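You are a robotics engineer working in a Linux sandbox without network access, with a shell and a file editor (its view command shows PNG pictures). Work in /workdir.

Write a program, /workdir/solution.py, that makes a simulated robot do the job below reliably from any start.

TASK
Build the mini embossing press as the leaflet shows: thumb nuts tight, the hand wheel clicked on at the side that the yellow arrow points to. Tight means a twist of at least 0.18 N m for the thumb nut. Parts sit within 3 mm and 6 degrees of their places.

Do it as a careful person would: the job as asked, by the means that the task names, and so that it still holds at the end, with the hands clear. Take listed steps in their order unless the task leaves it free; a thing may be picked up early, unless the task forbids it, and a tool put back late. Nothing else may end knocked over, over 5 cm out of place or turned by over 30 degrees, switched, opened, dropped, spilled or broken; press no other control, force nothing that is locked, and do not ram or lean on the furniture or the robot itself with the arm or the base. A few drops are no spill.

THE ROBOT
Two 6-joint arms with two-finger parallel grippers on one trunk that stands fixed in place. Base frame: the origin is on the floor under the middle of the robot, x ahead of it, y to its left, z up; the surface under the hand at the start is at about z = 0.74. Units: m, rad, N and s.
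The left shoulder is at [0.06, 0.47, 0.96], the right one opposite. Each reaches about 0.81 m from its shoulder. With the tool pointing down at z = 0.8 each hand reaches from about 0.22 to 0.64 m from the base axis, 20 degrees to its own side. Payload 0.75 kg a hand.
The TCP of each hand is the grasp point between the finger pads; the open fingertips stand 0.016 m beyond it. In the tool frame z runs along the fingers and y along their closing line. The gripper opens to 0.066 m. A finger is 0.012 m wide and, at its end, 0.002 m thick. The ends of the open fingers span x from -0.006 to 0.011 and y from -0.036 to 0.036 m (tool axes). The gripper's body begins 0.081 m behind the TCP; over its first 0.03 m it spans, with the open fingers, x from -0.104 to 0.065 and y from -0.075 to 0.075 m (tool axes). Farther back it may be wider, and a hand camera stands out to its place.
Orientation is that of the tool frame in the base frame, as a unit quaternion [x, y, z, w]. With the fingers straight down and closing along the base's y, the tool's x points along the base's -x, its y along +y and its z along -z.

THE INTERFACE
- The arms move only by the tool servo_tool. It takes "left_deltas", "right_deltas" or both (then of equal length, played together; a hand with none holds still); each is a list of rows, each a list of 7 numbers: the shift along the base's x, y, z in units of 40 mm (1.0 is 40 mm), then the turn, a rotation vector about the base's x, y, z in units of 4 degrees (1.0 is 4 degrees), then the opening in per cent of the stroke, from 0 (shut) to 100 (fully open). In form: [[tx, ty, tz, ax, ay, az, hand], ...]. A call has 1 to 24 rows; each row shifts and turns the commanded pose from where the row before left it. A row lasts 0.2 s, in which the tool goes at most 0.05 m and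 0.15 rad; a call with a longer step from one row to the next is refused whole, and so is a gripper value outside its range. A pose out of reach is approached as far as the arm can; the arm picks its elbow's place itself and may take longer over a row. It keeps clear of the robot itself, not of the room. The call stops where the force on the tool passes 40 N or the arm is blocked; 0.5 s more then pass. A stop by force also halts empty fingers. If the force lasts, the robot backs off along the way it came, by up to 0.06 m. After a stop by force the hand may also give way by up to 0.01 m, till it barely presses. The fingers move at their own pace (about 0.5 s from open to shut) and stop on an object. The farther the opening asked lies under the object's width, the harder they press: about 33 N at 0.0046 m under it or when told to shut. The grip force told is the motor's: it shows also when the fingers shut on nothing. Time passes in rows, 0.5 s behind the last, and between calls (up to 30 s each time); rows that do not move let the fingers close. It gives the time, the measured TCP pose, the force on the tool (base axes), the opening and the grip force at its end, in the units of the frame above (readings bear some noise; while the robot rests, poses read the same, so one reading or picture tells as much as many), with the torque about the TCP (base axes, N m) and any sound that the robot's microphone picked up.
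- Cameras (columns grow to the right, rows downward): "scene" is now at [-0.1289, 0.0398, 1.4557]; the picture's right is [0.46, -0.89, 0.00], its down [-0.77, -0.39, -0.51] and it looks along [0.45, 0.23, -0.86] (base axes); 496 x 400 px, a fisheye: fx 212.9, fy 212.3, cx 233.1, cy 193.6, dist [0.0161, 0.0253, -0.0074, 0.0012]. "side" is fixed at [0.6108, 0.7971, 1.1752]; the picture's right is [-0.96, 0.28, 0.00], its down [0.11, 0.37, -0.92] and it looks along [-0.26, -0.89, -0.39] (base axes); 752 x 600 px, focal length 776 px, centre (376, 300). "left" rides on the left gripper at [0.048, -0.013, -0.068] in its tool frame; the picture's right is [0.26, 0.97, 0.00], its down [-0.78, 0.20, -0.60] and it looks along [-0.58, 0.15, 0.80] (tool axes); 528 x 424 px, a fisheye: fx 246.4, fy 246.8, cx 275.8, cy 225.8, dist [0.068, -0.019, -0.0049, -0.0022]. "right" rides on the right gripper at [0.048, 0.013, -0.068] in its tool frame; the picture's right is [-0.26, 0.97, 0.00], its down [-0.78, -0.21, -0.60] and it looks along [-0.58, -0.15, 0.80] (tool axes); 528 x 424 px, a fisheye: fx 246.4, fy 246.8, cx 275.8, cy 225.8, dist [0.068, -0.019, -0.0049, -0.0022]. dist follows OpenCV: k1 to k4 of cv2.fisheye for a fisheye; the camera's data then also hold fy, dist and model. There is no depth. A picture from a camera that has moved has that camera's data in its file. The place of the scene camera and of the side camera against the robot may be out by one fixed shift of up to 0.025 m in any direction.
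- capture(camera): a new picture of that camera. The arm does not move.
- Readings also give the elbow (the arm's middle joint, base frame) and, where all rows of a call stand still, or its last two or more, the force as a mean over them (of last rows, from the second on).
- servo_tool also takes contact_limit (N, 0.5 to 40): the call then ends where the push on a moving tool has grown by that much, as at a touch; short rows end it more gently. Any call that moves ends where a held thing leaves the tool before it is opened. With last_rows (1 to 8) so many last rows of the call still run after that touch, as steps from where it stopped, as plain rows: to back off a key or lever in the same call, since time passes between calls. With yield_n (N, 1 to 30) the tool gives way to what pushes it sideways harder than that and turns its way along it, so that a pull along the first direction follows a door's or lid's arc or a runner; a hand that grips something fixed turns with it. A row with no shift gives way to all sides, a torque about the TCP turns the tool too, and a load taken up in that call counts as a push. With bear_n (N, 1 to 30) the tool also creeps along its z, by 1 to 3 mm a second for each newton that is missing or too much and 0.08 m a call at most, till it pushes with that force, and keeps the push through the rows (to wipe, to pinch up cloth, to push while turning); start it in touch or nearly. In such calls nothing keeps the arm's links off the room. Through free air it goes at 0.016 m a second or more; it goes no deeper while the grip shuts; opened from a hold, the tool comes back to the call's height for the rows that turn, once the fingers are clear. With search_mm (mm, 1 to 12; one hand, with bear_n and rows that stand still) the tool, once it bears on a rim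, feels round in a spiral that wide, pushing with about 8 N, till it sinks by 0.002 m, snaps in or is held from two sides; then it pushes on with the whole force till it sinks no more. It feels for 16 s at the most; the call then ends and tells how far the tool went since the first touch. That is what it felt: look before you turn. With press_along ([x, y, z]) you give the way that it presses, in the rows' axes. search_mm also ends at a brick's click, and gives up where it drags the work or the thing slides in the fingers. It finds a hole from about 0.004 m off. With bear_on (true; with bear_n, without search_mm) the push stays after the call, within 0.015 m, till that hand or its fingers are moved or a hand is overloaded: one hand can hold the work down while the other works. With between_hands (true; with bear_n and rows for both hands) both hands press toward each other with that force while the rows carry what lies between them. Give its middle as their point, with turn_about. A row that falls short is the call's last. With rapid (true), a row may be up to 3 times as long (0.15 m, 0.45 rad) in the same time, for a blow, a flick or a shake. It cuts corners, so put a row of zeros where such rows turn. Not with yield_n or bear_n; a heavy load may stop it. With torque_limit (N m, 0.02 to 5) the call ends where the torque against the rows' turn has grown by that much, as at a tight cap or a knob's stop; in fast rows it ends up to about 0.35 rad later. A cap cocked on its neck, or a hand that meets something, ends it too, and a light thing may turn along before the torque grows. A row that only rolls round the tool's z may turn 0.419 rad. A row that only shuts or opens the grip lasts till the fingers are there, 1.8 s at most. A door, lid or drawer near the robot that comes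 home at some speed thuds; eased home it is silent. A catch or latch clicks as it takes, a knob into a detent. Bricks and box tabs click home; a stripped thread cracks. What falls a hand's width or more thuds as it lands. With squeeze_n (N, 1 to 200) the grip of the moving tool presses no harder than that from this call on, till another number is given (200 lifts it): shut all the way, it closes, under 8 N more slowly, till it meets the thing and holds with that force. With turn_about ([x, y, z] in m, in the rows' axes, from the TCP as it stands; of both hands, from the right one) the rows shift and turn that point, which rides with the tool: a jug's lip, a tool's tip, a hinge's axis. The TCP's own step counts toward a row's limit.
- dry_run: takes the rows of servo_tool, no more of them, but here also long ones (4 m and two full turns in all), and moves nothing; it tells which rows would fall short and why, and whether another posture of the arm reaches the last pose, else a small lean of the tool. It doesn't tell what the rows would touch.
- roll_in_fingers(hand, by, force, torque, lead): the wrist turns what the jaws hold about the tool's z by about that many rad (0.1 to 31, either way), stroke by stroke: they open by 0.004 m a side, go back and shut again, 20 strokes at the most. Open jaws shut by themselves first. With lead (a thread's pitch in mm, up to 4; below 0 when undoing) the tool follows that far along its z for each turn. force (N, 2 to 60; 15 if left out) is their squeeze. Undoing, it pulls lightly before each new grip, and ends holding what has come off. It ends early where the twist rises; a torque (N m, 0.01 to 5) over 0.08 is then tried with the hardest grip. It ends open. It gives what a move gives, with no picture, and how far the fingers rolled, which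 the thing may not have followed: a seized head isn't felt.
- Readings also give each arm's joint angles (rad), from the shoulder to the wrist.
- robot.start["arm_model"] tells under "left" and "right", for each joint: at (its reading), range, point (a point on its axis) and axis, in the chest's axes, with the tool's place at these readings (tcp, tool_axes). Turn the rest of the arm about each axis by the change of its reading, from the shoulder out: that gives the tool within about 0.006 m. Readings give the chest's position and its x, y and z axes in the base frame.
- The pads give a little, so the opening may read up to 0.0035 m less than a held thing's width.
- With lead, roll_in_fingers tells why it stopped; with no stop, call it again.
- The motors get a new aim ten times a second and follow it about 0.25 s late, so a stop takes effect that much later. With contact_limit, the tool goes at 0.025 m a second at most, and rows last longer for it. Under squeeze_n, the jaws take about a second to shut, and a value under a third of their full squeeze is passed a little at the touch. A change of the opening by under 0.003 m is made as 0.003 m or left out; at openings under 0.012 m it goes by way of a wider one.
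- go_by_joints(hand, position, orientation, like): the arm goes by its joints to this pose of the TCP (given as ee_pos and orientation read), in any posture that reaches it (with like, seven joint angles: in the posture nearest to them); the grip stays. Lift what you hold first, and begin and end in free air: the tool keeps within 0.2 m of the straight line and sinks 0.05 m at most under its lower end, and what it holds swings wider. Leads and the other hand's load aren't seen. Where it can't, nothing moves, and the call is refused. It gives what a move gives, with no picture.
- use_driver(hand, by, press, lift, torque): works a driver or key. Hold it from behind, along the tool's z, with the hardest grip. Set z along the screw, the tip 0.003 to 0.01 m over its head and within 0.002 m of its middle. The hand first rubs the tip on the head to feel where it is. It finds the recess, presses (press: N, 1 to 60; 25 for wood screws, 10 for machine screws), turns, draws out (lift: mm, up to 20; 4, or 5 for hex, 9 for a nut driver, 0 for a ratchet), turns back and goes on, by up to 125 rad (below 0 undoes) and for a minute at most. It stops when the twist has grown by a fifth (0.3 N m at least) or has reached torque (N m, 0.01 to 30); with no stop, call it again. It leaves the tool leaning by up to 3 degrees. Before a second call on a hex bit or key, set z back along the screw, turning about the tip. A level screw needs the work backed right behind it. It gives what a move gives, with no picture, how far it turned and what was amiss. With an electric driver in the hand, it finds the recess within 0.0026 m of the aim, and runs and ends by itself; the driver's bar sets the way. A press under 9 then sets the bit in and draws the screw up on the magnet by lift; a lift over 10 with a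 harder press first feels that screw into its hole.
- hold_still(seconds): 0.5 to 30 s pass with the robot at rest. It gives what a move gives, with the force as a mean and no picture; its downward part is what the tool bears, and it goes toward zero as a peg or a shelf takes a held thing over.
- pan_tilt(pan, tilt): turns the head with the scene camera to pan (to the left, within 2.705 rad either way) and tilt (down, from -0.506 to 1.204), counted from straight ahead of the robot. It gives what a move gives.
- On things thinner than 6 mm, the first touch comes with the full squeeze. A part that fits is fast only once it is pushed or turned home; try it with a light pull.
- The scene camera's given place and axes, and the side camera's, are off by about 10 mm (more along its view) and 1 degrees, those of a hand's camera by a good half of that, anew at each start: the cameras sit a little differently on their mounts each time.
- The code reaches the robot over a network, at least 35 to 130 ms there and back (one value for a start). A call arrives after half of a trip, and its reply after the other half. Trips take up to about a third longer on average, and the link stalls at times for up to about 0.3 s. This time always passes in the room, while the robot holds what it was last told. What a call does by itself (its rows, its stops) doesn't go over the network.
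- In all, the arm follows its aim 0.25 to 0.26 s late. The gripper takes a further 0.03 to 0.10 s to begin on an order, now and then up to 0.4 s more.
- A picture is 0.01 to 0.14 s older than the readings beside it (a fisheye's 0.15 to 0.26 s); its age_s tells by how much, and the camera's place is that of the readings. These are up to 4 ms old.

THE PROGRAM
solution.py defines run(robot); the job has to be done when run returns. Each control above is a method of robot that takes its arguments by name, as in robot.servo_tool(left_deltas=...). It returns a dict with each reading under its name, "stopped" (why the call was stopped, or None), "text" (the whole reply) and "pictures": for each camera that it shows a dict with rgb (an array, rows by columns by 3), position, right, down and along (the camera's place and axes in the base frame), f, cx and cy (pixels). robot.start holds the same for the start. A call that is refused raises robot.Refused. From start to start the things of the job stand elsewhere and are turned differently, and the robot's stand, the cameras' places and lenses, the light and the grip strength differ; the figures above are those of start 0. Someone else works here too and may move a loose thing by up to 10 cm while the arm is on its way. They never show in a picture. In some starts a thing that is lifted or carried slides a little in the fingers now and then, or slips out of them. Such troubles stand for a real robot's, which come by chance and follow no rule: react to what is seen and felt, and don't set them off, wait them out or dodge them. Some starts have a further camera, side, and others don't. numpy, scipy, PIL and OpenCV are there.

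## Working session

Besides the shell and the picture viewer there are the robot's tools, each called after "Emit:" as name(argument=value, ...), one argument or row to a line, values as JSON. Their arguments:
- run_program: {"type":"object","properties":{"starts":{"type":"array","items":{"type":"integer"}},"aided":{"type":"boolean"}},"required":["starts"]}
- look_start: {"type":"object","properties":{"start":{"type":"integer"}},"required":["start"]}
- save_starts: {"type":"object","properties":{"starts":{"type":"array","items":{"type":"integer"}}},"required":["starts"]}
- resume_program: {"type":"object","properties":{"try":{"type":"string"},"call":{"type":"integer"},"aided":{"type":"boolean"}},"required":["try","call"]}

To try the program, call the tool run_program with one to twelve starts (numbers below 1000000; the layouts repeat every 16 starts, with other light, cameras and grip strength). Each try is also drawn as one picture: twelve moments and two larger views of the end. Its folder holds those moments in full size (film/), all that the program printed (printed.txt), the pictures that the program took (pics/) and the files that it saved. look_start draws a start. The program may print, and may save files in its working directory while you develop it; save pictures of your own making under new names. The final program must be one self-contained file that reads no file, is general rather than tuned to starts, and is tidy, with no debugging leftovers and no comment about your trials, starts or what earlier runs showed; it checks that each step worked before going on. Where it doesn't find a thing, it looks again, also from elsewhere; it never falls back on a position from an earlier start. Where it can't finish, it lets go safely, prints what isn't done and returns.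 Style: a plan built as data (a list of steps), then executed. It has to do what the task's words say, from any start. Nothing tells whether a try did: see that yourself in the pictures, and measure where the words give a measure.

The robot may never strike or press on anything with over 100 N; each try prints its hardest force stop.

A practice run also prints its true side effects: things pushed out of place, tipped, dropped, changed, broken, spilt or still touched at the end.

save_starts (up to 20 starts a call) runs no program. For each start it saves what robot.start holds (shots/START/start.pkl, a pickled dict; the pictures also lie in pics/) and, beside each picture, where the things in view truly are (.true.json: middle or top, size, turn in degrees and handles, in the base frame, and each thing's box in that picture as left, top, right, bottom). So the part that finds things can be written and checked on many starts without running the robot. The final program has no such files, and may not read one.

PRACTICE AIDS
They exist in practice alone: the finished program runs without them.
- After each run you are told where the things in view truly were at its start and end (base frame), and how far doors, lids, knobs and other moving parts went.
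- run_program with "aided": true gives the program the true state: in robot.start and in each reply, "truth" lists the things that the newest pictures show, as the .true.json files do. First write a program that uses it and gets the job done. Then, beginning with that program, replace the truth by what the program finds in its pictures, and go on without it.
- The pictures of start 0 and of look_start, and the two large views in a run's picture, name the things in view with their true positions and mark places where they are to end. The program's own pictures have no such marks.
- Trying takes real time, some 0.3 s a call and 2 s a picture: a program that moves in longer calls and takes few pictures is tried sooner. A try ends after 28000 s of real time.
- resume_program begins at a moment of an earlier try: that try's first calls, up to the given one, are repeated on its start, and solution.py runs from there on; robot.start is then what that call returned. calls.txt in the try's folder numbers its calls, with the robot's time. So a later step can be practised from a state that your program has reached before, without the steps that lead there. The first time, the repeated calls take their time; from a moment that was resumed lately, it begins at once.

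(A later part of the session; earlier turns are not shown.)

View /workdir/v/b.png

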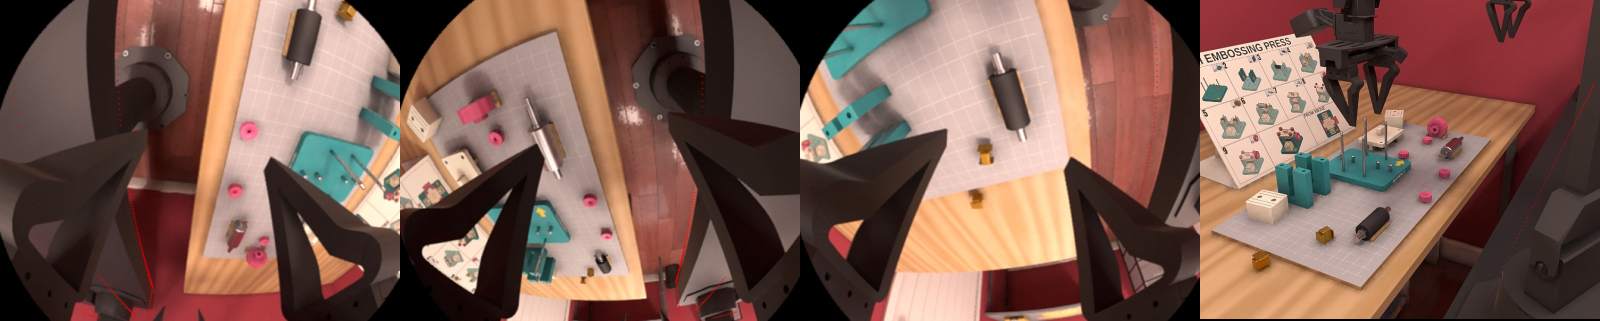

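```bash
cd /workdir; ls; wc -l src/*; cat src/a_geometry.py src/b_shapes.py
```

```text
bundle.py
cal
cal0.py
cal10.pkl
colours.npy
crop.py
dev.py
grid0.py
harness.py
kin0.py
lag.pkl
lib0.py
mont.py
o1.txt
o2.txt
old_b_shapes.py
old_c_vision.py
old_d_arm.py
pics
plot.py
runs
shots
solution.py
src
start0
t1.py
t10.py
t11.py
t12.py
t13.py
t14.py
t15.py
t16.py
t17.py
t18.py
t19.py
t2.py
t20.py
t21.py
t22.py
t23.py
t24.py
t3.py
t4.py
t5.py
t6.py
t7.py
t8.py
t9.py
trims.pkl
v
vis0.py
x1.py
x2.py
x3.py
  239 src/a_geometry.py
  178 src/b_shapes.py
  277 src/c_vision.py
  126 src/d_arm.py
  144 src/e_hand.py
  116 src/f_search.py
  168 src/g_cell.py
  134 src/h_survey.py
 1382 total
import itertools

import cv2
import numpy as np
from scipy.spatial.transform import Rotation

MM = 0.001
DEG = np.pi / 180
X, Y, Z = np.eye(3)
HANDS = ("left", "right")
BOARD_TOP = 0.749
TABLE_TOP = 0.740
GRID = 20 * MM


# ---------------------------------------------------------------- rigid motions

def unit(v):
    v = np.asarray(v, float)
    return v / (np.linalg.norm(v, axis=-1, keepdims=True) + 1e-12)


def cross(a, b):
    return a[..., [1, 2, 0]] * b[..., [2, 0, 1]] - a[..., [2, 0, 1]] * b[..., [1, 2, 0]]


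def dot(a, b):
    return (a * b).sum(-1)


def rot(v):
    """Rotation matrix of a rotation vector."""
    return cv2.Rodrigues(np.array(v, float))[0]


def rotvec(R):
    return Rotation.from_matrix(R).as_rotvec()


def pose(p=(0, 0, 0), R=None):
    T = np.eye(4)
    T[:3, 3] = p
    if R is not None:
        T[:3, :3] = R
    return T


def inv(T):
    return pose(-T[:3, 3] @ T[:3, :3], T[:3, :3].T)


def apply(T, points):
    return points @ T[:3, :3].T + T[:3, 3]


def shifted(T, shift):
    return pose(T[:3, 3] + shift, T[:3, :3])


def nudged(T, step):
    """T shifted by step[:3] and turned about its own origin by step[3:], in world axes."""
    return pose(T[:3, 3] + step[:3], rot(step[3:]) @ T[:3, :3])


def between(A, B):
    """The step that nudges A into B."""
    return np.r_[B[:3, 3] - A[:3, 3], rotvec(B[:3, :3] @ A[:3, :3].T)]


def apart(A, B):
    """Distance and angle between two poses."""
    step = between(A, B)
    return np.linalg.norm(step[:3]), np.linalg.norm(step[3:])


def angle(a, b):
    return np.arccos(np.clip(dot(unit(a), unit(b)), -1, 1))


def turn_to(a, b):
    """The smallest rotation that takes direction a to direction b."""
    axis = cross(unit(a), unit(b))
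    if np.linalg.norm(axis) < 1e-9:
        axis = cross(unit(a), np.eye(3)[np.argmin(np.abs(a))])
    return rot(unit(axis) * angle(a, b))


def sigmas(shift, turn):
    """Information matrix of a pose known to `shift` metres and `turn` radians."""
    return np.diag(1 / np.r_[np.ones(3) * shift, np.ones(3) * turn] ** 2)


# ---------------------------------------------------------------- shapes

OUTER, ROUND, MARK, BLIND = range(4)
PLANES = 14


class Shape:
    """A rigid body, described in millimetres: sampled edges to look for in pictures,
    and convex solids that hide and bump into other things.

    An edge sample has a point on the axis of its fillet, a tangent, the normals of
    the two faces that meet there, the fillet's radius and the colour it belongs to."""

    def __init__(self, colour, spacing=2.5):
        self.colour, self.spacing = colour, spacing
        self.samples, self.solids = [], []

    def line(self, a, b, n1, n2, radius=0.0, kind=OUTER, colour=None):
        a, b, n1, n2 = (np.array(v, float) for v in (a, b, n1, n2))
        length = np.linalg.norm(b - a)
        count = max(1, int(length / self.spacing + 0.377))
        inset = (n1 + n2) * radius / (1 + dot(n1, n2)) if kind == OUTER else 0
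        for t in (np.arange(count) + 0.5) / count:
            self.samples.append([*(a + (b - a) * t - inset), *unit(b - a), *n1, *n2, radius,
                                 length / count, kind, COLOURS.index(colour or self.colour)])

    def solid(self, normals, offsets, centre, reach):
        pad = PLANES - len(offsets)
        self.solids.append((np.pad(np.array(normals, float), ((0, pad), (0, 0)), "edge"),
                            np.pad(np.array(offsets, float), (0, pad), "edge"), centre, reach))

    def block(self, low, high):
        low, high = np.array(low, float), np.array(high, float)
        self.solid(np.r_[np.eye(3), -np.eye(3)], np.r_[high, -low], (low + high) / 2,
                   np.linalg.norm(high - low) / 2)

    def prism(self, corners, axis, low, high, radius=0.0, kind=OUTER):
        """Edges of an extruded outline, given anticlockwise about the axis."""
        up, u, v = np.roll(np.eye(3), -axis, 0)
        points = [a * u + b * v for a, b in corners]
        ahead = points[1:] + points[:1]
        faces = [unit(cross(b - a, up)) for a, b in zip(points, ahead)]
        for a, b, face, before in zip(points, ahead, faces, faces[-1:] + faces[:-1]):
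            trim = unit(b - a) * min(radius, np.linalg.norm(b - a) / 4)
            self.line(a + trim + up * low, b - trim + up * low, face, -up, radius, kind)
            self.line(a + trim + up * high, b - trim + up * high, face, up, radius, kind)
            if dot(face, before) < 0.5:
                convex = dot(cross(before, face), up) > 0
                self.line(a + up * (low + radius), a + up * (high - radius), before, face,
                          radius * convex, kind)

    def box(self, low, high, radius=0.0, kind=OUTER):
        (x0, y0, z0), (x1, y1, z1) = low, high
        self.prism([(x0, y0), (x1, y0), (x1, y1), (x0, y1)], 2, z0, z1, radius, kind)
        self.block(low, high)

    def taper(self, low, high):
        """The solid between two level rectangles, each given as (z, x0, x1, y0, y1)."""
        a, b = (np.array([(x0, y0, z), (x1, y0, z), (x1, y1, z), (x0, y1, z)], float)
                for z, x0, x1, y0, y1 in (low, high))
        faces = unit(cross(np.roll(a, -1, 0) - a, b - a))
        for k in range(4):
            self.line(a[k], b[k], faces[k - 1], faces[k], kind=BLIND)
            self.line(b[k - 1], b[k], faces[k - 1], Z, kind=BLIND)
        centre = (a.mean(0) + b.mean(0)) / 2
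        self.solid([*faces, Z, -Z], [*dot(faces, a), high[0], -low[0]], centre,
                   np.linalg.norm(np.r_[a, b] - centre, axis=1).max())

    def circle(self, centre, up, size, radius=0.0, kind=OUTER, colour=None):
        """The rim of a round face that looks along `up`, or a ring marked on that face."""
        centre, up = np.array(centre, float), np.array(up, float)
        u = unit(cross(up, np.eye(3)[np.argmin(np.abs(up))]))
        v = cross(up, u)
        count = max(12, int(2 * np.pi * size / self.spacing + 0.377))
        for a in np.arange(count) * 2 * np.pi / count:
            out = u * np.cos(a) + v * np.sin(a)
            half = cross(up, out) * np.pi * size / count
            point = centre + out * size
            self.line(point - half, point + half, up if kind == MARK else out, up, radius, kind, colour)

    def rod(self, a, b, size, radius=0.0, ends=(True, True), colour=None):
        a, b = np.array(a, float), np.array(b, float)
        up = unit(b - a)
        for side in (X, -X):
            self.line(a + up * radius, b - up * radius, side, side, size, ROUND, colour)
        for centre, face, wanted in zip((a, b), (-up, up), ends):
            if wanted:
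                self.circle(centre, face, size, radius, OUTER, colour)
        u = unit(cross(up, np.eye(3)[np.argmin(np.abs(up))]))
        sides = [rot(up * k * np.pi / 6) @ u for k in range(12)]
        self.solid(sides + [up, -up], [dot(n, a) + size * 0.97 for n in sides] + [dot(up, b), -dot(up, a)],
                   (a + b) / 2, np.hypot(size, np.linalg.norm(b - a) / 2))

    def done(self):
        s = np.array(self.samples)
        self.point, self.tangent, self.n1, self.n2 = s[:, :3] * MM, s[:, 3:6], s[:, 6:9], s[:, 9:12]
        self.radius, self.length = s[:, 12] * MM, s[:, 13] * MM
        self.kind, self.paint = s[:, 14].astype(int), s[:, 15].astype(int)
        normals, offsets, centres, reaches = (np.array(v) for v in zip(*self.solids))
        self.convex = Solids(normals, offsets * MM, centres * MM, reaches * MM)
        hard = (self.kind != MARK) & (self.radius < 6 * MM)
        self.hull, self.girth = self.point[hard], self.radius[hard]
        self.middle = (self.hull.min(0) + self.hull.max(0)) / 2
        self.reach = (np.linalg.norm(self.hull - self.middle, axis=1) + self.girth).max()
        return self


class Solids:
    """A set of convex solids, each a list of planes with a sphere round it."""

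    def __init__(self, normals, offsets, centres, reaches):
        self.normals, self.offsets, self.centres, self.reaches = normals, offsets, centres, reaches

    def moved(self, T, grow=0.0):
        normals = self.normals @ T[:3, :3].T
        return Solids(normals, self.offsets + normals @ T[:3, 3] + grow,
                      apply(T, self.centres), self.reaches + 2 * grow)

    @staticmethod
    def joined(sets):
        return Solids(*(np.concatenate([getattr(s, field) for s in sets])
                        for field in ("normals", "offsets", "centres", "reaches")))

    def hit(self, eye, points):
        """For the ray from eye to each point, the share of its length at which it first meets a solid."""
        rays, to = points - eye, self.centres - eye
        along = unit(rays) @ to.T
        i, j = np.nonzero((dot(to, to) - along ** 2 < self.reaches ** 2) & (along > -self.reaches))
        slope = np.einsum("pkd,pd->pk", self.normals[j], rays[i])
        slope[np.abs(slope) < 1e-12] = 1e-12
        t = (self.offsets - self.normals @ eye)[j] / slope
        enter = np.where(slope < 0, t, 0).max(1, initial=0)
        leave = np.where(slope > 0, t, np.inf).min(1, initial=np.inf)
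        first = np.full(len(points), np.inf)
        np.minimum.at(first, i, np.where(enter < leave, enter, np.inf))
        return first

    def contain(self, points):
        return (np.einsum("skd,...d->...sk", self.normals, points) <= self.offsets).all(-1).any(-1)

    def distance(self, points, girth, limit):
        """The least distance from the points (balls of that girth) to the solids, at most limit."""
        girth = np.broadcast_to(girth, len(points))
        gap2 = dot(points, points)[:, None] - 2 * points @ self.centres.T + dot(self.centres, self.centres)
        i, j = np.nonzero(gap2 < (self.reaches + limit + girth[:, None]) ** 2)
        outside = np.einsum("pkd,pd->pk", self.normals[j], points[i]) - self.offsets[j]
        return (outside.max(1, initial=-1) - girth[i]).min(initial=limit)
# ---------------------------------------------------------------- the parts, in millimetres

# Each colour as logarithms of red / green, blue / green and brightness, against the grey board:
# their means, their spreads and their correlations.
PALETTE = {
    "teal": ((-0.70, 0.01, -0.40), (0.096, 0.022, 0.26), (-0.21, -0.18, 0.12)),
    "cream": ((0.01, -0.09, 0.17), (0.066, 0.032, 0.22), (-0.75, -0.65, 0.54)),
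    "brass": ((0.26, -0.90, -0.66), (0.090, 0.220, 0.31), (-0.70, -0.74, 0.52)),
    "pink": ((0.69, 0.26, -0.35), (0.110, 0.058, 0.36), (0.55, -0.45, 0.10)),
    "black": ((0.04, 0.00, -1.05), (0.038, 0.025, 0.33), (0.10, -0.14, -0.10)),
    "steel": ((0.04, 0.00, -0.18), (0.169, 0.024, 0.33), (0.19, -0.39, -0.03)),
    "yellow": ((0.05, -0.84, 0.01), (0.059, 0.143, 0.20), (-0.77, -0.34, 0.37)),
    "wood": ((0.18, -0.31, -0.10), (0.054, 0.041, 0.24), (-0.66, -0.61, 0.49)),
    "board": ((0.00, 0.00, 0.07), (0.021, 0.012, 0.17), (0.20, -0.28, -0.14)),
    "wall": ((0.86, 0.11, -0.64), (0.063, 0.032, 0.24), (-0.20, -0.55, 0.24)),
}
COLOURS = list(PALETTE)
SIDES = (-1, 1)
STUDS = [(i * 27, j * 48) for j in SIDES for i in SIDES]
STUD_TOP = 95.3


def rounded(x, y, r):
    """Outline of a rectangle with round corners."""
    return [(sx * (x - r) + r * np.cos(a), sy * (y - r) + r * np.sin(a))
            for k, (sx, sy) in enumerate(((1, 1), (-1, 1), (-1, -1), (1, -1)))
            for a in (k + np.linspace(0, 1, 5)) * np.pi / 2]


def board_shape():
    """Origin on top, in the middle."""
    s = Shape("board", 8)
    s.box((-160, -330, -9), (160, 330, 0))
    return s.done()


def furniture_shape():
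    """The table and the beam that carries the arms, in the robot's frame."""
    s = Shape("wood", 5000)
    s.box((150, -1000, 700), (1200, 1000, TABLE_TOP / MM))
    s.box((-200, -700, 700), (150, 700, 900))
    return s.done()


def cradles_shape():
    """The wooden rails on the board, in the board's frame."""
    s = Shape("wood", 4)
    for side in SIDES:
        for x, y, dx, dy, height in ((85, -160 + side * 26, 35, 4, 17), (-101 + side * 17, 195, 3, 30, 7),
                                     (-101 + side * 17, -185, 3, 30, 7), (-25 + side * 25, -273, 3, 14, 9)):
            s.box((x - dx, y - dy, 0), (x + dx, y + dy, height))
    return s.done()


def leaflet_shape():
    s = Shape("cream", 10)
    s.box((0, -210, 0), (1, 210, 297))
    return s.done()


def base_shape():
    """Origin on top of the plate. The arrow points along -y."""
    s = Shape("teal", 4)
    s.prism(rounded(86, 68, 10), 2, -15.5, 0, 1.5)
    s.block((-85, -67, -15.5), (85, 67, 0))
    for x, y in STUDS:
        s.rod((x, y, 0), (x, y, STUD_TOP - 1), 3, 0, (True, False), "steel")
        s.circle((x, y, STUD_TOP), Z, 3, 1.2, colour="steel")
    for x in (-65, -33, 33, 65):
        s.rod((x, 0, 0), (x, 0, 16), 4, 1.2, colour="steel")
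    arrow = [(5.1, -33.8), (5.1, -47.8), (12.6, -47.8), (0, -63.1), (-12.6, -47.8), (-5.1, -47.8), (-5.1, -33.8)]
    for a, b in zip(arrow, arrow[1:] + arrow[:1]):
        s.line((a[0] - 63, a[1], 0), (b[0] - 63, b[1], 0), Z, Z, 0, MARK, "yellow")
    return s.done()


def frame_shape():
    s = Shape("teal", 3)
    x, y, z, slot, floor = 36.9, 9.1, 78, 6.44, 14
    s.prism([(0, -x), (z, -x), (z, -slot), (floor, -slot), (floor, slot), (z, slot), (z, x), (0, x)], 1, -y, y, 1)
    s.block((-x, -y, 0), (-slot, y, z))
    s.block((slot, -y, 0), (x, y, z))
    s.block((-slot, -y, 0), (slot, y, floor))
    for side in SIDES:
        s.circle((side * 27, 0, z), Z, 3.65, kind=MARK)
        s.circle((side * 27, 0, 0), -Z, 3.65, kind=MARK)
    return s.done()


def block_shape():
    s = Shape("brass", 1.8)
    s.box((-5.85, -9.55, -12.25), (5.85, 9.55, 12.25), 0.6)
    s.box((-10.3, 9.55, -8.2), (10.3, 11.96, 8.2), 0.6)
    s.box((-10.3, -11.96, -8.2), (10.3, -9.55, 8.2), 0.6)
    return s.done()


def bed_shape():
    s = Shape("cream", 3)
    s.box((-29, -26, 0), (29, 26, 35.7), 2)
    for side in SIDES:
        s.circle((side * 16, 0, 35.7), Z, 4.5, kind=MARK)
        s.circle((side * 16, 0, 0), -Z, 4.5, kind=MARK)
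    return s.done()


def roller_shape(colour, shafts, spigot=None):
    s = Shape(colour)
    s.rod(-Y * 33.7, Y * 33.7, 16, 0.7)
    for side, end in zip((-Y, Y), shafts):
        s.rod(side * 33.7, side * 38, 8.5, 0.3, (False, True), "steel")
        s.rod(side * 38, side * end, 5.92, 0.4, (False, True), "steel")
    if spigot:
        s.rod(-Y * shafts[0], -Y * spigot, 4.35, 0.5, (False, True))
    return s.done()


def bridge_shape():
    s = Shape("cream", 3)
    s.prism(rounded(37.2, 58.3, 5.4), 2, 0, 10, 1.2)
    s.block((-37.2, -58.3, 0), (37.2, 58.3, 10))
    s.box((-6.6, -14.9, 7), (6.6, 14.9, 24.7), 2)
    for side in SIDES:
        s.box((-5.65, side * 48 - 7.7, -19), (5.65, side * 48 + 7.7, 2), 0.7)
    for x, y in STUDS:
        s.circle((x, y, 10), Z, 3.6, kind=MARK)
        s.circle((x, y, 0), -Z, 3.6, kind=MARK)
    return s.done()


def nut_shape():
    s = Shape("pink", 2)
    s.rod(-Z * 7.3, Z * 7.3, 12.7, 0.5)
    for side in (Z, -Z):
        s.circle(side * 7.3, side, 2.95, kind=MARK)
    return s.done()


def wheel_shape():
    """Origin at the mouth of the bore, which opens towards +y."""
    s = Shape("pink")
    s.rod(-Y * 28, -Y * 8.1, 26.7, 0.5)
    s.rod(-Y * 8.1, 0 * Y, 11, 0.5, (False, True))
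    s.circle(0 * Y, Y, 4.76, kind=MARK)
    return s.done()


def finger_shape():
    """The finger on the tool's +y side, with the gripper shut."""
    s = Shape("black", 4)
    cuts = ((16, -1, 9.5, 0, 2), (0, -6.5, 12, 1.7, 9), (-20, -14, 16, 3.7, 17), (-38, -21, 22, 5.1, 25.5),
            (-52, -26, 30, 6.1, 27), (-74, -22, 22, 7.5, 27))
    for end, root in zip(cuts, cuts[1:]):
        s.taper(root, end)
    return s.done()


def palm_shape():
    """The left gripper behind its fingers; the right one is its mirror image."""
    s = Shape("black", 12)
    for low, high in (((-19, -76, -98), (19, 76, -74)), ((-38, -22, -132), (14, 22, -86)),
                      ((-114, -23, -135), (-38, 23, -95)), ((19, -29, -92), (62, -3, -72)),
                      ((-42, -42, -230), (42, 42, -132))):
        s.box(low, high)
    return s.done()


def forearm_shape():
    """Origin at the wrist, x away from the elbow."""
    s = Shape("black", 25)
    s.box((-330, -38, -38), (35, 38, 38))
    return s.done()


SHAPES = dict(furniture=furniture_shape(), board=board_shape(), cradles=cradles_shape(), leaflet=leaflet_shape(), base=base_shape(),
              frame=frame_shape(), block=block_shape(), bed=bed_shape(), rubber=roller_shape("black", (56, 56)),
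              steel=roller_shape("steel", (63.6, 56), 76.2), bridge=bridge_shape(), nut=nut_shape(),
              wheel=wheel_shape(), finger=finger_shape(), palm=palm_shape(), forearm=forearm_shape())
```

```bash
cd /workdir; cat src/c_vision.py src/d_arm.py
```

```text
# ---------------------------------------------------------------- pictures

USUAL_GREY = np.array([175.0, 158, 155])


def tones(rgb, grey):
    logs = np.log((rgb / grey * 170 + 8) / 178)
    return np.stack([logs[..., 0] - logs[..., 1], logs[..., 2] - logs[..., 1], logs.mean(-1)], -1)


def told_camera(picture):
    axes = np.array([picture["right"], picture["down"], picture["along"]]).T
    return pose(picture["position"], Rotation.from_matrix(axes).as_matrix())


class View:
    """One picture with the camera's lens, and its pose T as far as it is known."""

    size = 6

    def __init__(self, picture, arm=None):
        self.image = picture["rgb"].astype(np.float32)
        self.smooth = cv2.GaussianBlur(self.image, (0, 0), 0.8)
        self.focal = np.array([picture["f"], picture.get("fy", picture["f"])])
        self.centre = np.array([picture["cx"], picture["cy"]])
        self.dist = picture.get("dist") if picture.get("model") == "fisheye" else None
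        lit = cv2.morphologyEx((self.smooth.max(2) > 9).astype(np.uint8), cv2.MORPH_OPEN, np.ones((5, 5)))
        disc = cv2.fillConvexPoly(np.zeros_like(lit), cv2.convexHull(cv2.findNonZero(lit)), 1)
        self.valid = cv2.erode(disc, np.ones((9, 9)), borderValue=0) > 0
        self.T, self.arm, self.hiders = told_camera(picture), arm, []
        self.info = sigmas(0.2 * MM, 0.05 * DEG)
        if arm:
            self.q = arm.joints(self.T @ inv(arm.mount))
            self.T = arm.camera(self.q)
        self.sort_colours(arm.grey if arm else USUAL_GREY)

    def sort_colours(self, grey):
        """Work out how likely each pixel is to show each colour of the palette."""
        seen, odds = tones(self.smooth, grey.astype(np.float32)), []
        for mean, spread, (a, b, c) in PALETTE.values():
            root = np.linalg.cholesky(np.array([[1, a, b], [a, 1, c], [b, c, 1]]) * np.outer(spread, spread))
            off = cv2.transform(seen, np.linalg.solve(root, np.c_[np.eye(3), np.negative(mean)]))
            odds.append((1 + dot(off, off) / 8) ** -5.5 / np.float32(np.linalg.det(root)))
        self.odds = np.stack([(255 * p).astype(np.uint8) for p in odds / sum(odds)], -1)

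    def tie(self):
        """How far the view is from where its arm's readings put it."""
        return between(self.arm.camera(self.q), self.T), [(self, np.eye(6)), (self.arm, -self.arm.sway(self.q))]

    def move(self, step):
        self.T = nudged(self.T, step)

    def bent(self, theta):
        if self.dist is None:
            return np.tan(theta)
        k, t2 = self.dist, theta * theta
        return theta * (1 + t2 * (k[0] + t2 * (k[1] + t2 * (k[2] + t2 * k[3]))))

    def pixels(self, local):
        off = np.hypot(local[..., 0], local[..., 1]) + 1e-12
        theta = np.arctan2(off, local[..., 2])
        bent = np.where(theta < 1.35, self.bent(np.minimum(theta, 1.35)), 10)
        return local[..., :2] * (bent / off)[..., None] * self.focal + self.centre

    def project(self, points):
        return self.pixels((points - self.T[:3, 3]) @ self.T[:3, :3])

    def rays(self, pixels):
        """Unit rays through the pixels, in the camera's axes."""
        flat = (pixels - self.centre) / self.focal
        off = np.linalg.norm(flat, axis=-1) + 1e-12
        table = np.linspace(0, 1.35, 600)
        theta = np.interp(off, self.bent(table), table)
        return np.concatenate([flat * (np.sin(theta) / off)[..., None], np.cos(theta)[..., None]], -1)

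    def cell(self, pixels):
        """Row and column of the nearest pixel in the picture."""
        u = np.clip(pixels, 0, np.array(self.valid.shape[::-1]) - 1).round().astype(int)
        return u[..., 1], u[..., 0]

    def sees(self, points, others=()):
        """Which of the points are in the picture, with nothing in front of them."""
        seen = self.valid[self.cell(self.project(points))]
        hiders = self.hiders + [other.solids(0.3 * MM) for other in others]
        if hiders:
            seen[seen] = Solids.joined(hiders).hit(self.T[:3, 3], points[seen]) > 1
        return seen

    def sample(self, pixels):
        u = pixels.astype(np.float32)
        return cv2.remap(self.image, u[..., 0], u[..., 1], cv2.INTER_LINEAR, borderMode=cv2.BORDER_REPLICATE)

    def chance(self, pixels, paint):
        """How likely the pixels are to show those colours."""
        return self.odds[(*self.cell(pixels), paint)] / 255


class Body:
    """A shape at a pose T. In a fit it is tied to `prior` as strongly as `info` says, and takes its riders along."""

    size = 6

    def __init__(self, kind, T, info=None):
        self.kind, self.shape, self.T, self.prior, self.info = kind, SHAPES[kind], T, T, info
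        self.carrier, self.riders = None, []

    def loosen(self, shift, turn):
        self.prior, self.info = self.T, sigmas(shift, turn)
        return self

    def tie(self):
        return between(self.prior, self.T), [(self, np.eye(6))]

    def put(self, T):
        for rider in self.riders:
            rider.T = T @ inv(self.T) @ rider.T
        self.T = T

    def move(self, step):
        self.put(nudged(self.T, step))

    def ride(self, carrier):
        if self.carrier:
            self.carrier.riders.remove(self)
        self.carrier = carrier
        if carrier:
            carrier.riders.append(self)

    def solids(self, grow=0.0):
        return self.shape.convex.moved(self.T, grow)

    def hull(self):
        return apply(self.T, self.shape.hull)

    def middle(self):
        return apply(self.T, self.shape.middle)


def outline(view, body):
    """The edge samples of a body that face the camera: their numbers, their places
    in the body's frame, their outward directions and whether they lie on its silhouette."""
    s = body.shape
    sight = s.point - apply(inv(body.T), view.T[:3, 3])
    look = unit(sight)
    face1, face2 = -dot(s.n1, look), -dot(s.n2, look)
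    side = cross(s.tangent, look)
    slant = np.linalg.norm(side, axis=1)
    side /= slant[:, None] + 1e-9
    rod = s.kind == ROUND
    ridge = unit(s.n1 + s.n2)
    side *= np.where(rod, s.n1[:, 0], np.sign(dot(side, ridge)))[:, None]
    sine = np.clip(s.radius / (np.linalg.norm(sight, axis=1) * slant + 1e-9), 0, 0.9)[:, None]
    side = side * np.sqrt(1 - sine ** 2) - unit(look - s.tangent * dot(look, s.tangent)[:, None]) * sine
    rim = ((face1 > 0) != (face2 > 0)) | rod
    crease = np.minimum(face1, face2) > np.where(s.kind == MARK, 0.25, 0.12)
    k = np.nonzero((rim | crease) & (slant > 0.25) & (s.kind != BLIND))[0]
    out = np.where(rim[:, None], side, ridge)[k]
    return k, s.point[k] + out * s.radius[k, None], out, rim[k]


class Edges:
    """The edges of one body as seen in one view."""

    def __init__(self, view, body, others=()):
        self.view, self.body = view, body
        k, place, out, rim = outline(view, body)
        world, eye = apply(body.T, place), view.T[:3, 3]
        lifted = world + out @ body.T[:3, :3].T * 0.5 * MM
        keep = body.solids(-0.25 * MM).hit(eye, lifted) > 1
        facing = keep.sum()
        keep &= view.sees(lifted + unit(eye - lifted) * 1.5 * MM, [other for other in others if other is not body])
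        self.hidden = facing - keep.sum()
        self.k, self.place, self.out, self.rim = k[keep], place[keep], out[keep], rim[keep]
        self.weight = self.strength = self.share = self.offset = np.zeros(len(self.k))

    def search(self, reach):
        """Look across each predicted edge for the nearest good edge in the picture."""
        view, s, k = self.view, self.body.shape, self.k
        if not len(k):
            return
        R = self.body.T[:3, :3]
        world = apply(self.body.T, self.place)
        self.pixels = pixels = view.project(world)
        run = view.project(world + s.tangent[k] @ R.T * s.length[k, None]) - pixels
        along = unit(run)
        across = along[:, ::-1] * [1, -1]
        across *= np.where(dot(across, view.project(world + self.out @ R.T * MM) - pixels) < 0, -1, 1)[:, None]
        pitch = 0.5 if reach <= 6 else 1.0
        lead = int(1 / pitch)
        steps = np.arange(-reach - 1 - pitch, reach + 1 + 1.5 * pitch, pitch)
        line = pixels[:, None] + across[:, None] * steps[:, None]
        profile = sum(view.sample(line + along[:, None] * t) for t in (-1.2, 0, 1.2)) / 3
        rise = profile[:, 2 * lead:] - profile[:, :-2 * lead]
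        level = profile[:, lead:-lead].mean(2) + 30
        slope = np.sqrt(dot(rise, rise) / 3 + dot(rise, rise) - rise.sum(2) ** 2 / 3)
        left, peak, right = slope[:, :-2], slope[:, 1:-1], slope[:, 2:]
        steps, line = steps[lead + 1:-lead - 1], line[:, lead + 1:-lead - 1]
        contrast = (peak / level[:, 1:-1]) ** 2
        paint = s.paint[k, None]
        inner, outer = (view.chance(line + across[:, None] * t, paint) for t in (-2, 2))
        fits = np.where(self.rim[:, None], (0.1 + 0.9 * inner) * (1 - 0.4 * outer),
                        0.6 * (0.1 + 0.9 * np.maximum(inner, outer)))
        fits = np.where(paint == COLOURS.index("steel"), 0.7, fits)
        good = contrast / (contrast + 0.06 ** 2) * contrast ** 0.15 * fits * ((peak >= left) & (peak > right))
        best = (good / (1 + (steps / (0.6 * reach)) ** 2)).argmax(1)
        at = np.arange(len(k)), best
        bend = np.minimum(left[at] - 2 * peak[at] + right[at], -1e-6)
        self.offset = steps[best] + pitch * np.clip(0.5 * (left[at] - right[at]) / bend, -0.5, 0.5)
        found = pixels + across * self.offset[:, None]
        self.found = found
        self.plane = unit(cross(view.rays(found), view.rays(found + along / 2)))
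        sharp = self.rim | (s.kind[k] == MARK)
        self.share = np.minimum(np.linalg.norm(run, axis=1) / 4, 1) \
            * np.where(sharp, 1, np.where(s.radius[k] > 0.8 * MM, 0.05, 0.25))
        self.strength = np.minimum(good[at] / 0.3, 1)
        self.weight = self.share * self.strength

    def errors(self):
        """Distances in pixels from the edges found, and how they change as the points move."""
        world = apply(self.body.T, self.place)
        sight = world - self.view.T[:3, 3]
        slope = self.plane @ self.view.T[:3, :3].T * (self.view.focal[0] / np.linalg.norm(sight, axis=1))[:, None]
        return dot(slope, sight), slope, world

    def support(self):
        """How much of the expected outline is there, how much was expected, and how much is hidden."""
        if not len(self.k):
            return 0.0, 0.0, 0.0
        return ((self.weight / (1 + (self.errors()[0] / 1.2) ** 4)).sum(), self.share.sum(),
                self.hidden * self.share.mean())


def settle(sightings, free, scale):
    """One robust Gauss-Newton step of the free views, bodies and arms."""
    ends = np.cumsum([thing.size for thing in free])
    slot = {thing: slice(end - thing.size, end) for thing, end in zip(free, ends)}
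    H, g = np.zeros((ends[-1],) * 2), np.zeros(ends[-1])

    def add(error, weighted, parts):
        parts = [(slot[thing], J) for thing, J in parts if thing in slot]
        for own, J in parts:
            left = weighted(J.T)
            g[own] += left @ error
            for other, K in parts:
                H[own, other] += left @ K

    for thing in free:
        error, parts = thing.tie()
        add(error, lambda Jt: Jt @ thing.info, parts)
    for seen in sightings:
        if len(seen.k):
            error, slope, world = seen.errors()
            weight = seen.weight / (1 + (error / scale) ** 2) ** 2 / max(0.6, scale / 2) ** 2
            add(error, lambda Jt: Jt * weight,
                [(thing, sign * np.hstack([slope, cross(world - thing.T[:3, 3], slope)]))
                 for thing, sign in ((seen.body, 1), (seen.body.carrier, 1), (seen.view, -1)) if thing in slot])
    step = -np.linalg.solve(H, g)
    for thing in free:
        thing.move(step[slot[thing]])


def fit(views, bodies, free, reaches, others=()):
    """Move the free views, bodies and arms until the bodies' edges match the pictures."""
    for reach in reaches:
        sightings = [Edges(view, body, others) for view in views for body in bodies]
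        for seen in sightings:
            seen.search(reach)
        for scale in (0.7, 0.4, 0.3):
            settle(sightings, free, max(reach * scale, 0.9))
    return sightings


def match(sightings, body=None):
    """The share of the expected edges that are there, counted cautiously when few are in view."""
    found, expected, hidden = sum((np.array(seen.support()) for seen in sightings if body in (None, seen.body)),
                                  np.zeros(3))
    return found / max(expected + 3, 0.25 * hidden)
# ---------------------------------------------------------------- one arm's geometry

TOOL_AT_ZERO = np.array([[0.0, 0, 1], [0, 1, 0], [-1, 0, 0]])
DOWN = np.diag([-1.0, 1, -1])
ERROR_SIGMAS = np.r_[[0.01, 0.01, 0.01, 0.06, 0.06, 0.02], [0.025, 0.025, 0.012], [0.005, 0.005, 0.08],
                     [0.008] * 3, [0.008] * 3]


def about(axis, a):
    """Rotation matrices about a coordinate axis, for an angle or an array of them."""
    a = np.asarray(a, float)
    R = np.zeros(a.shape + (3, 3))
    i, j = (axis + 1) % 3, (axis + 2) % 3
    R[..., axis, axis] = 1
    R[..., i, i] = R[..., j, j] = np.cos(a)
    R[..., j, i] = np.sin(a)
    R[..., i, j] = -np.sin(a)
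    return R


def told_pose(reply, hand):
    return pose(reply[hand + "_ee_pos"], Rotation.from_quat(reply[hand + "_orientation"]).as_matrix())


class Arm:
    """Six joints: waist, shoulder, elbow, and a wrist that rolls, pitches and rolls.

    `chain` and `joints` convert between joint angles and the pose that the robot tells.
    `tool` and `solve` do the same for the true pose in the world, using `error`: the joints'
    offsets, a shift and turn of the arm's foot, and a shift and turn of the camera on its mount.
    These are learnt from the pictures of the survey."""

    size = len(ERROR_SIGMAS)
    info = np.diag(1 / ERROR_SIGMAS ** 2)

    def __init__(self, start, hand):
        model = start["arm_model"][hand]
        used = [i for i, (low, high) in enumerate(model["range"]) if high > low]
        points = np.array(model["point"])[used]
        self.limits = np.array(model["range"])[used]
        self.sense = np.sign(model["axis"][used[0]][2])
        self.shoulder = points[1] + start["chest position"]
        upper = points[2] - points[1]
        self.upper, self.fore = np.linalg.norm(upper), np.linalg.norm(points[4] - points[2])
        self.hand = np.linalg.norm(model["tcp"] - points[4])
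        heading = about(2, self.sense * model["at"][used[0]]) @ X
        self.crook = np.arctan2(upper @ heading, upper[2]) - model["at"][used[1]]
        self.mount = inv(told_pose(start, hand)) @ told_camera(start["pictures"][hand])
        self.error = np.zeros(self.size)
        self.grey = USUAL_GREY

    def chain(self, q, places=False):
        waist = about(2, self.sense * q[0])
        fore = waist @ about(1, q[1] + q[2] - np.pi / 2)
        rolled = fore @ about(0, self.sense * q[3])
        R = rolled @ about(1, q[4]) @ about(0, self.sense * q[5]) @ TOOL_AT_ZERO
        elbow = self.shoulder + waist @ about(1, q[1] + self.crook) @ Z * self.upper
        wrist = elbow + fore[:, 0] * self.fore
        T = pose(wrist + R[:, 2] * self.hand, R)
        if not places:
            return T
        axes = np.array([Z * self.sense, waist[:, 1], waist[:, 1], fore[:, 0] * self.sense,
                         rolled[:, 1], R[:, 2] * self.sense])
        return T, np.array([self.shoulder, self.shoulder, elbow, wrist, wrist, wrist]), axes

    def jacobian(self, q):
        T, places, axes = self.chain(q, True)
        return np.vstack([cross(axes, T[:3, 3] - places).T, axes.T])

    def joints(self, T):
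        """Joint angles for one told pose or many, elbow up and wrist pitched down; NaN out of reach."""
        R = T[..., :3, :3]
        wrist = T[..., :3, 3] - R[..., 2] * self.hand - self.shoulder
        heading = np.arctan2(wrist[..., 1], wrist[..., 0])
        span = np.linalg.norm(wrist, axis=-1)
        with np.errstate(invalid="ignore"):
            lift = np.arccos((span ** 2 + self.upper ** 2 - self.fore ** 2) / (2 * span * self.upper))
            bend = np.arccos((span ** 2 - self.upper ** 2 - self.fore ** 2) / (2 * self.upper * self.fore))
        lean = np.arccos(wrist[..., 2] / span) - lift
        fore = about(2, heading) @ about(1, lean + bend - np.pi / 2)
        W = np.swapaxes(fore, -1, -2) @ R @ TOOL_AT_ZERO.T
        return np.stack([self.sense * heading, lean - self.crook, bend + self.crook,
                         self.sense * np.arctan2(W[..., 1, 0], -W[..., 2, 0]),
                         np.arccos(np.clip(W[..., 0, 0], -1, 1)),
                         self.sense * np.arctan2(W[..., 0, 1], W[..., 0, 2])], -1)

    def foot(self, error):
        R = rot(error[9:12])
        return pose(self.shoulder + error[6:9] - R @ self.shoulder, R)

    def tool(self, q, error=None):
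        error = self.error if error is None else error
        return self.foot(error) @ self.chain(q + error[:6])

    def solve(self, T):
        return self.joints(inv(self.foot(self.error)) @ T) - self.error[:6]

    def eye(self, error=None):
        """The camera's pose in the tool's frame."""
        return nudged(self.mount, (self.error if error is None else error)[12:])

    def camera(self, q, error=None):
        return self.tool(q, error) @ self.eye(error)

    def comfort(self, q):
        """How far (rad) the joints are from their stops, a straight elbow and a straight wrist."""
        room = np.minimum(q - self.limits[:, 0], self.limits[:, 1] - q).min(-1)
        room = np.minimum(room, np.minimum(q[..., 2] - self.crook - 0.35, q[..., 4] - 0.2))
        return np.nan_to_num(np.minimum(room, 1.75 - np.abs(q[..., 3])), nan=-1)

    def sway(self, q):
        """How the camera's pose changes with `error`."""
        tool, places, axes = self.chain(q + self.error[:6], True)
        at = (tool @ self.eye())[:3, 3]
        J = np.zeros((6, self.size))
        J[:, :6] = np.vstack([cross(axes, at - places).T, axes.T])
        J[:, 6:12] = np.eye(6)
        J[:3, 9:12] = cross(np.eye(3), at - self.shoulder).T
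        J[:3, 12:15] = J[3:, 15:] = tool[:3, :3]
        return J

    def tie(self):
        return self.error, [(self, np.eye(self.size))]

    def move(self, step):
        self.error = self.error + step
```

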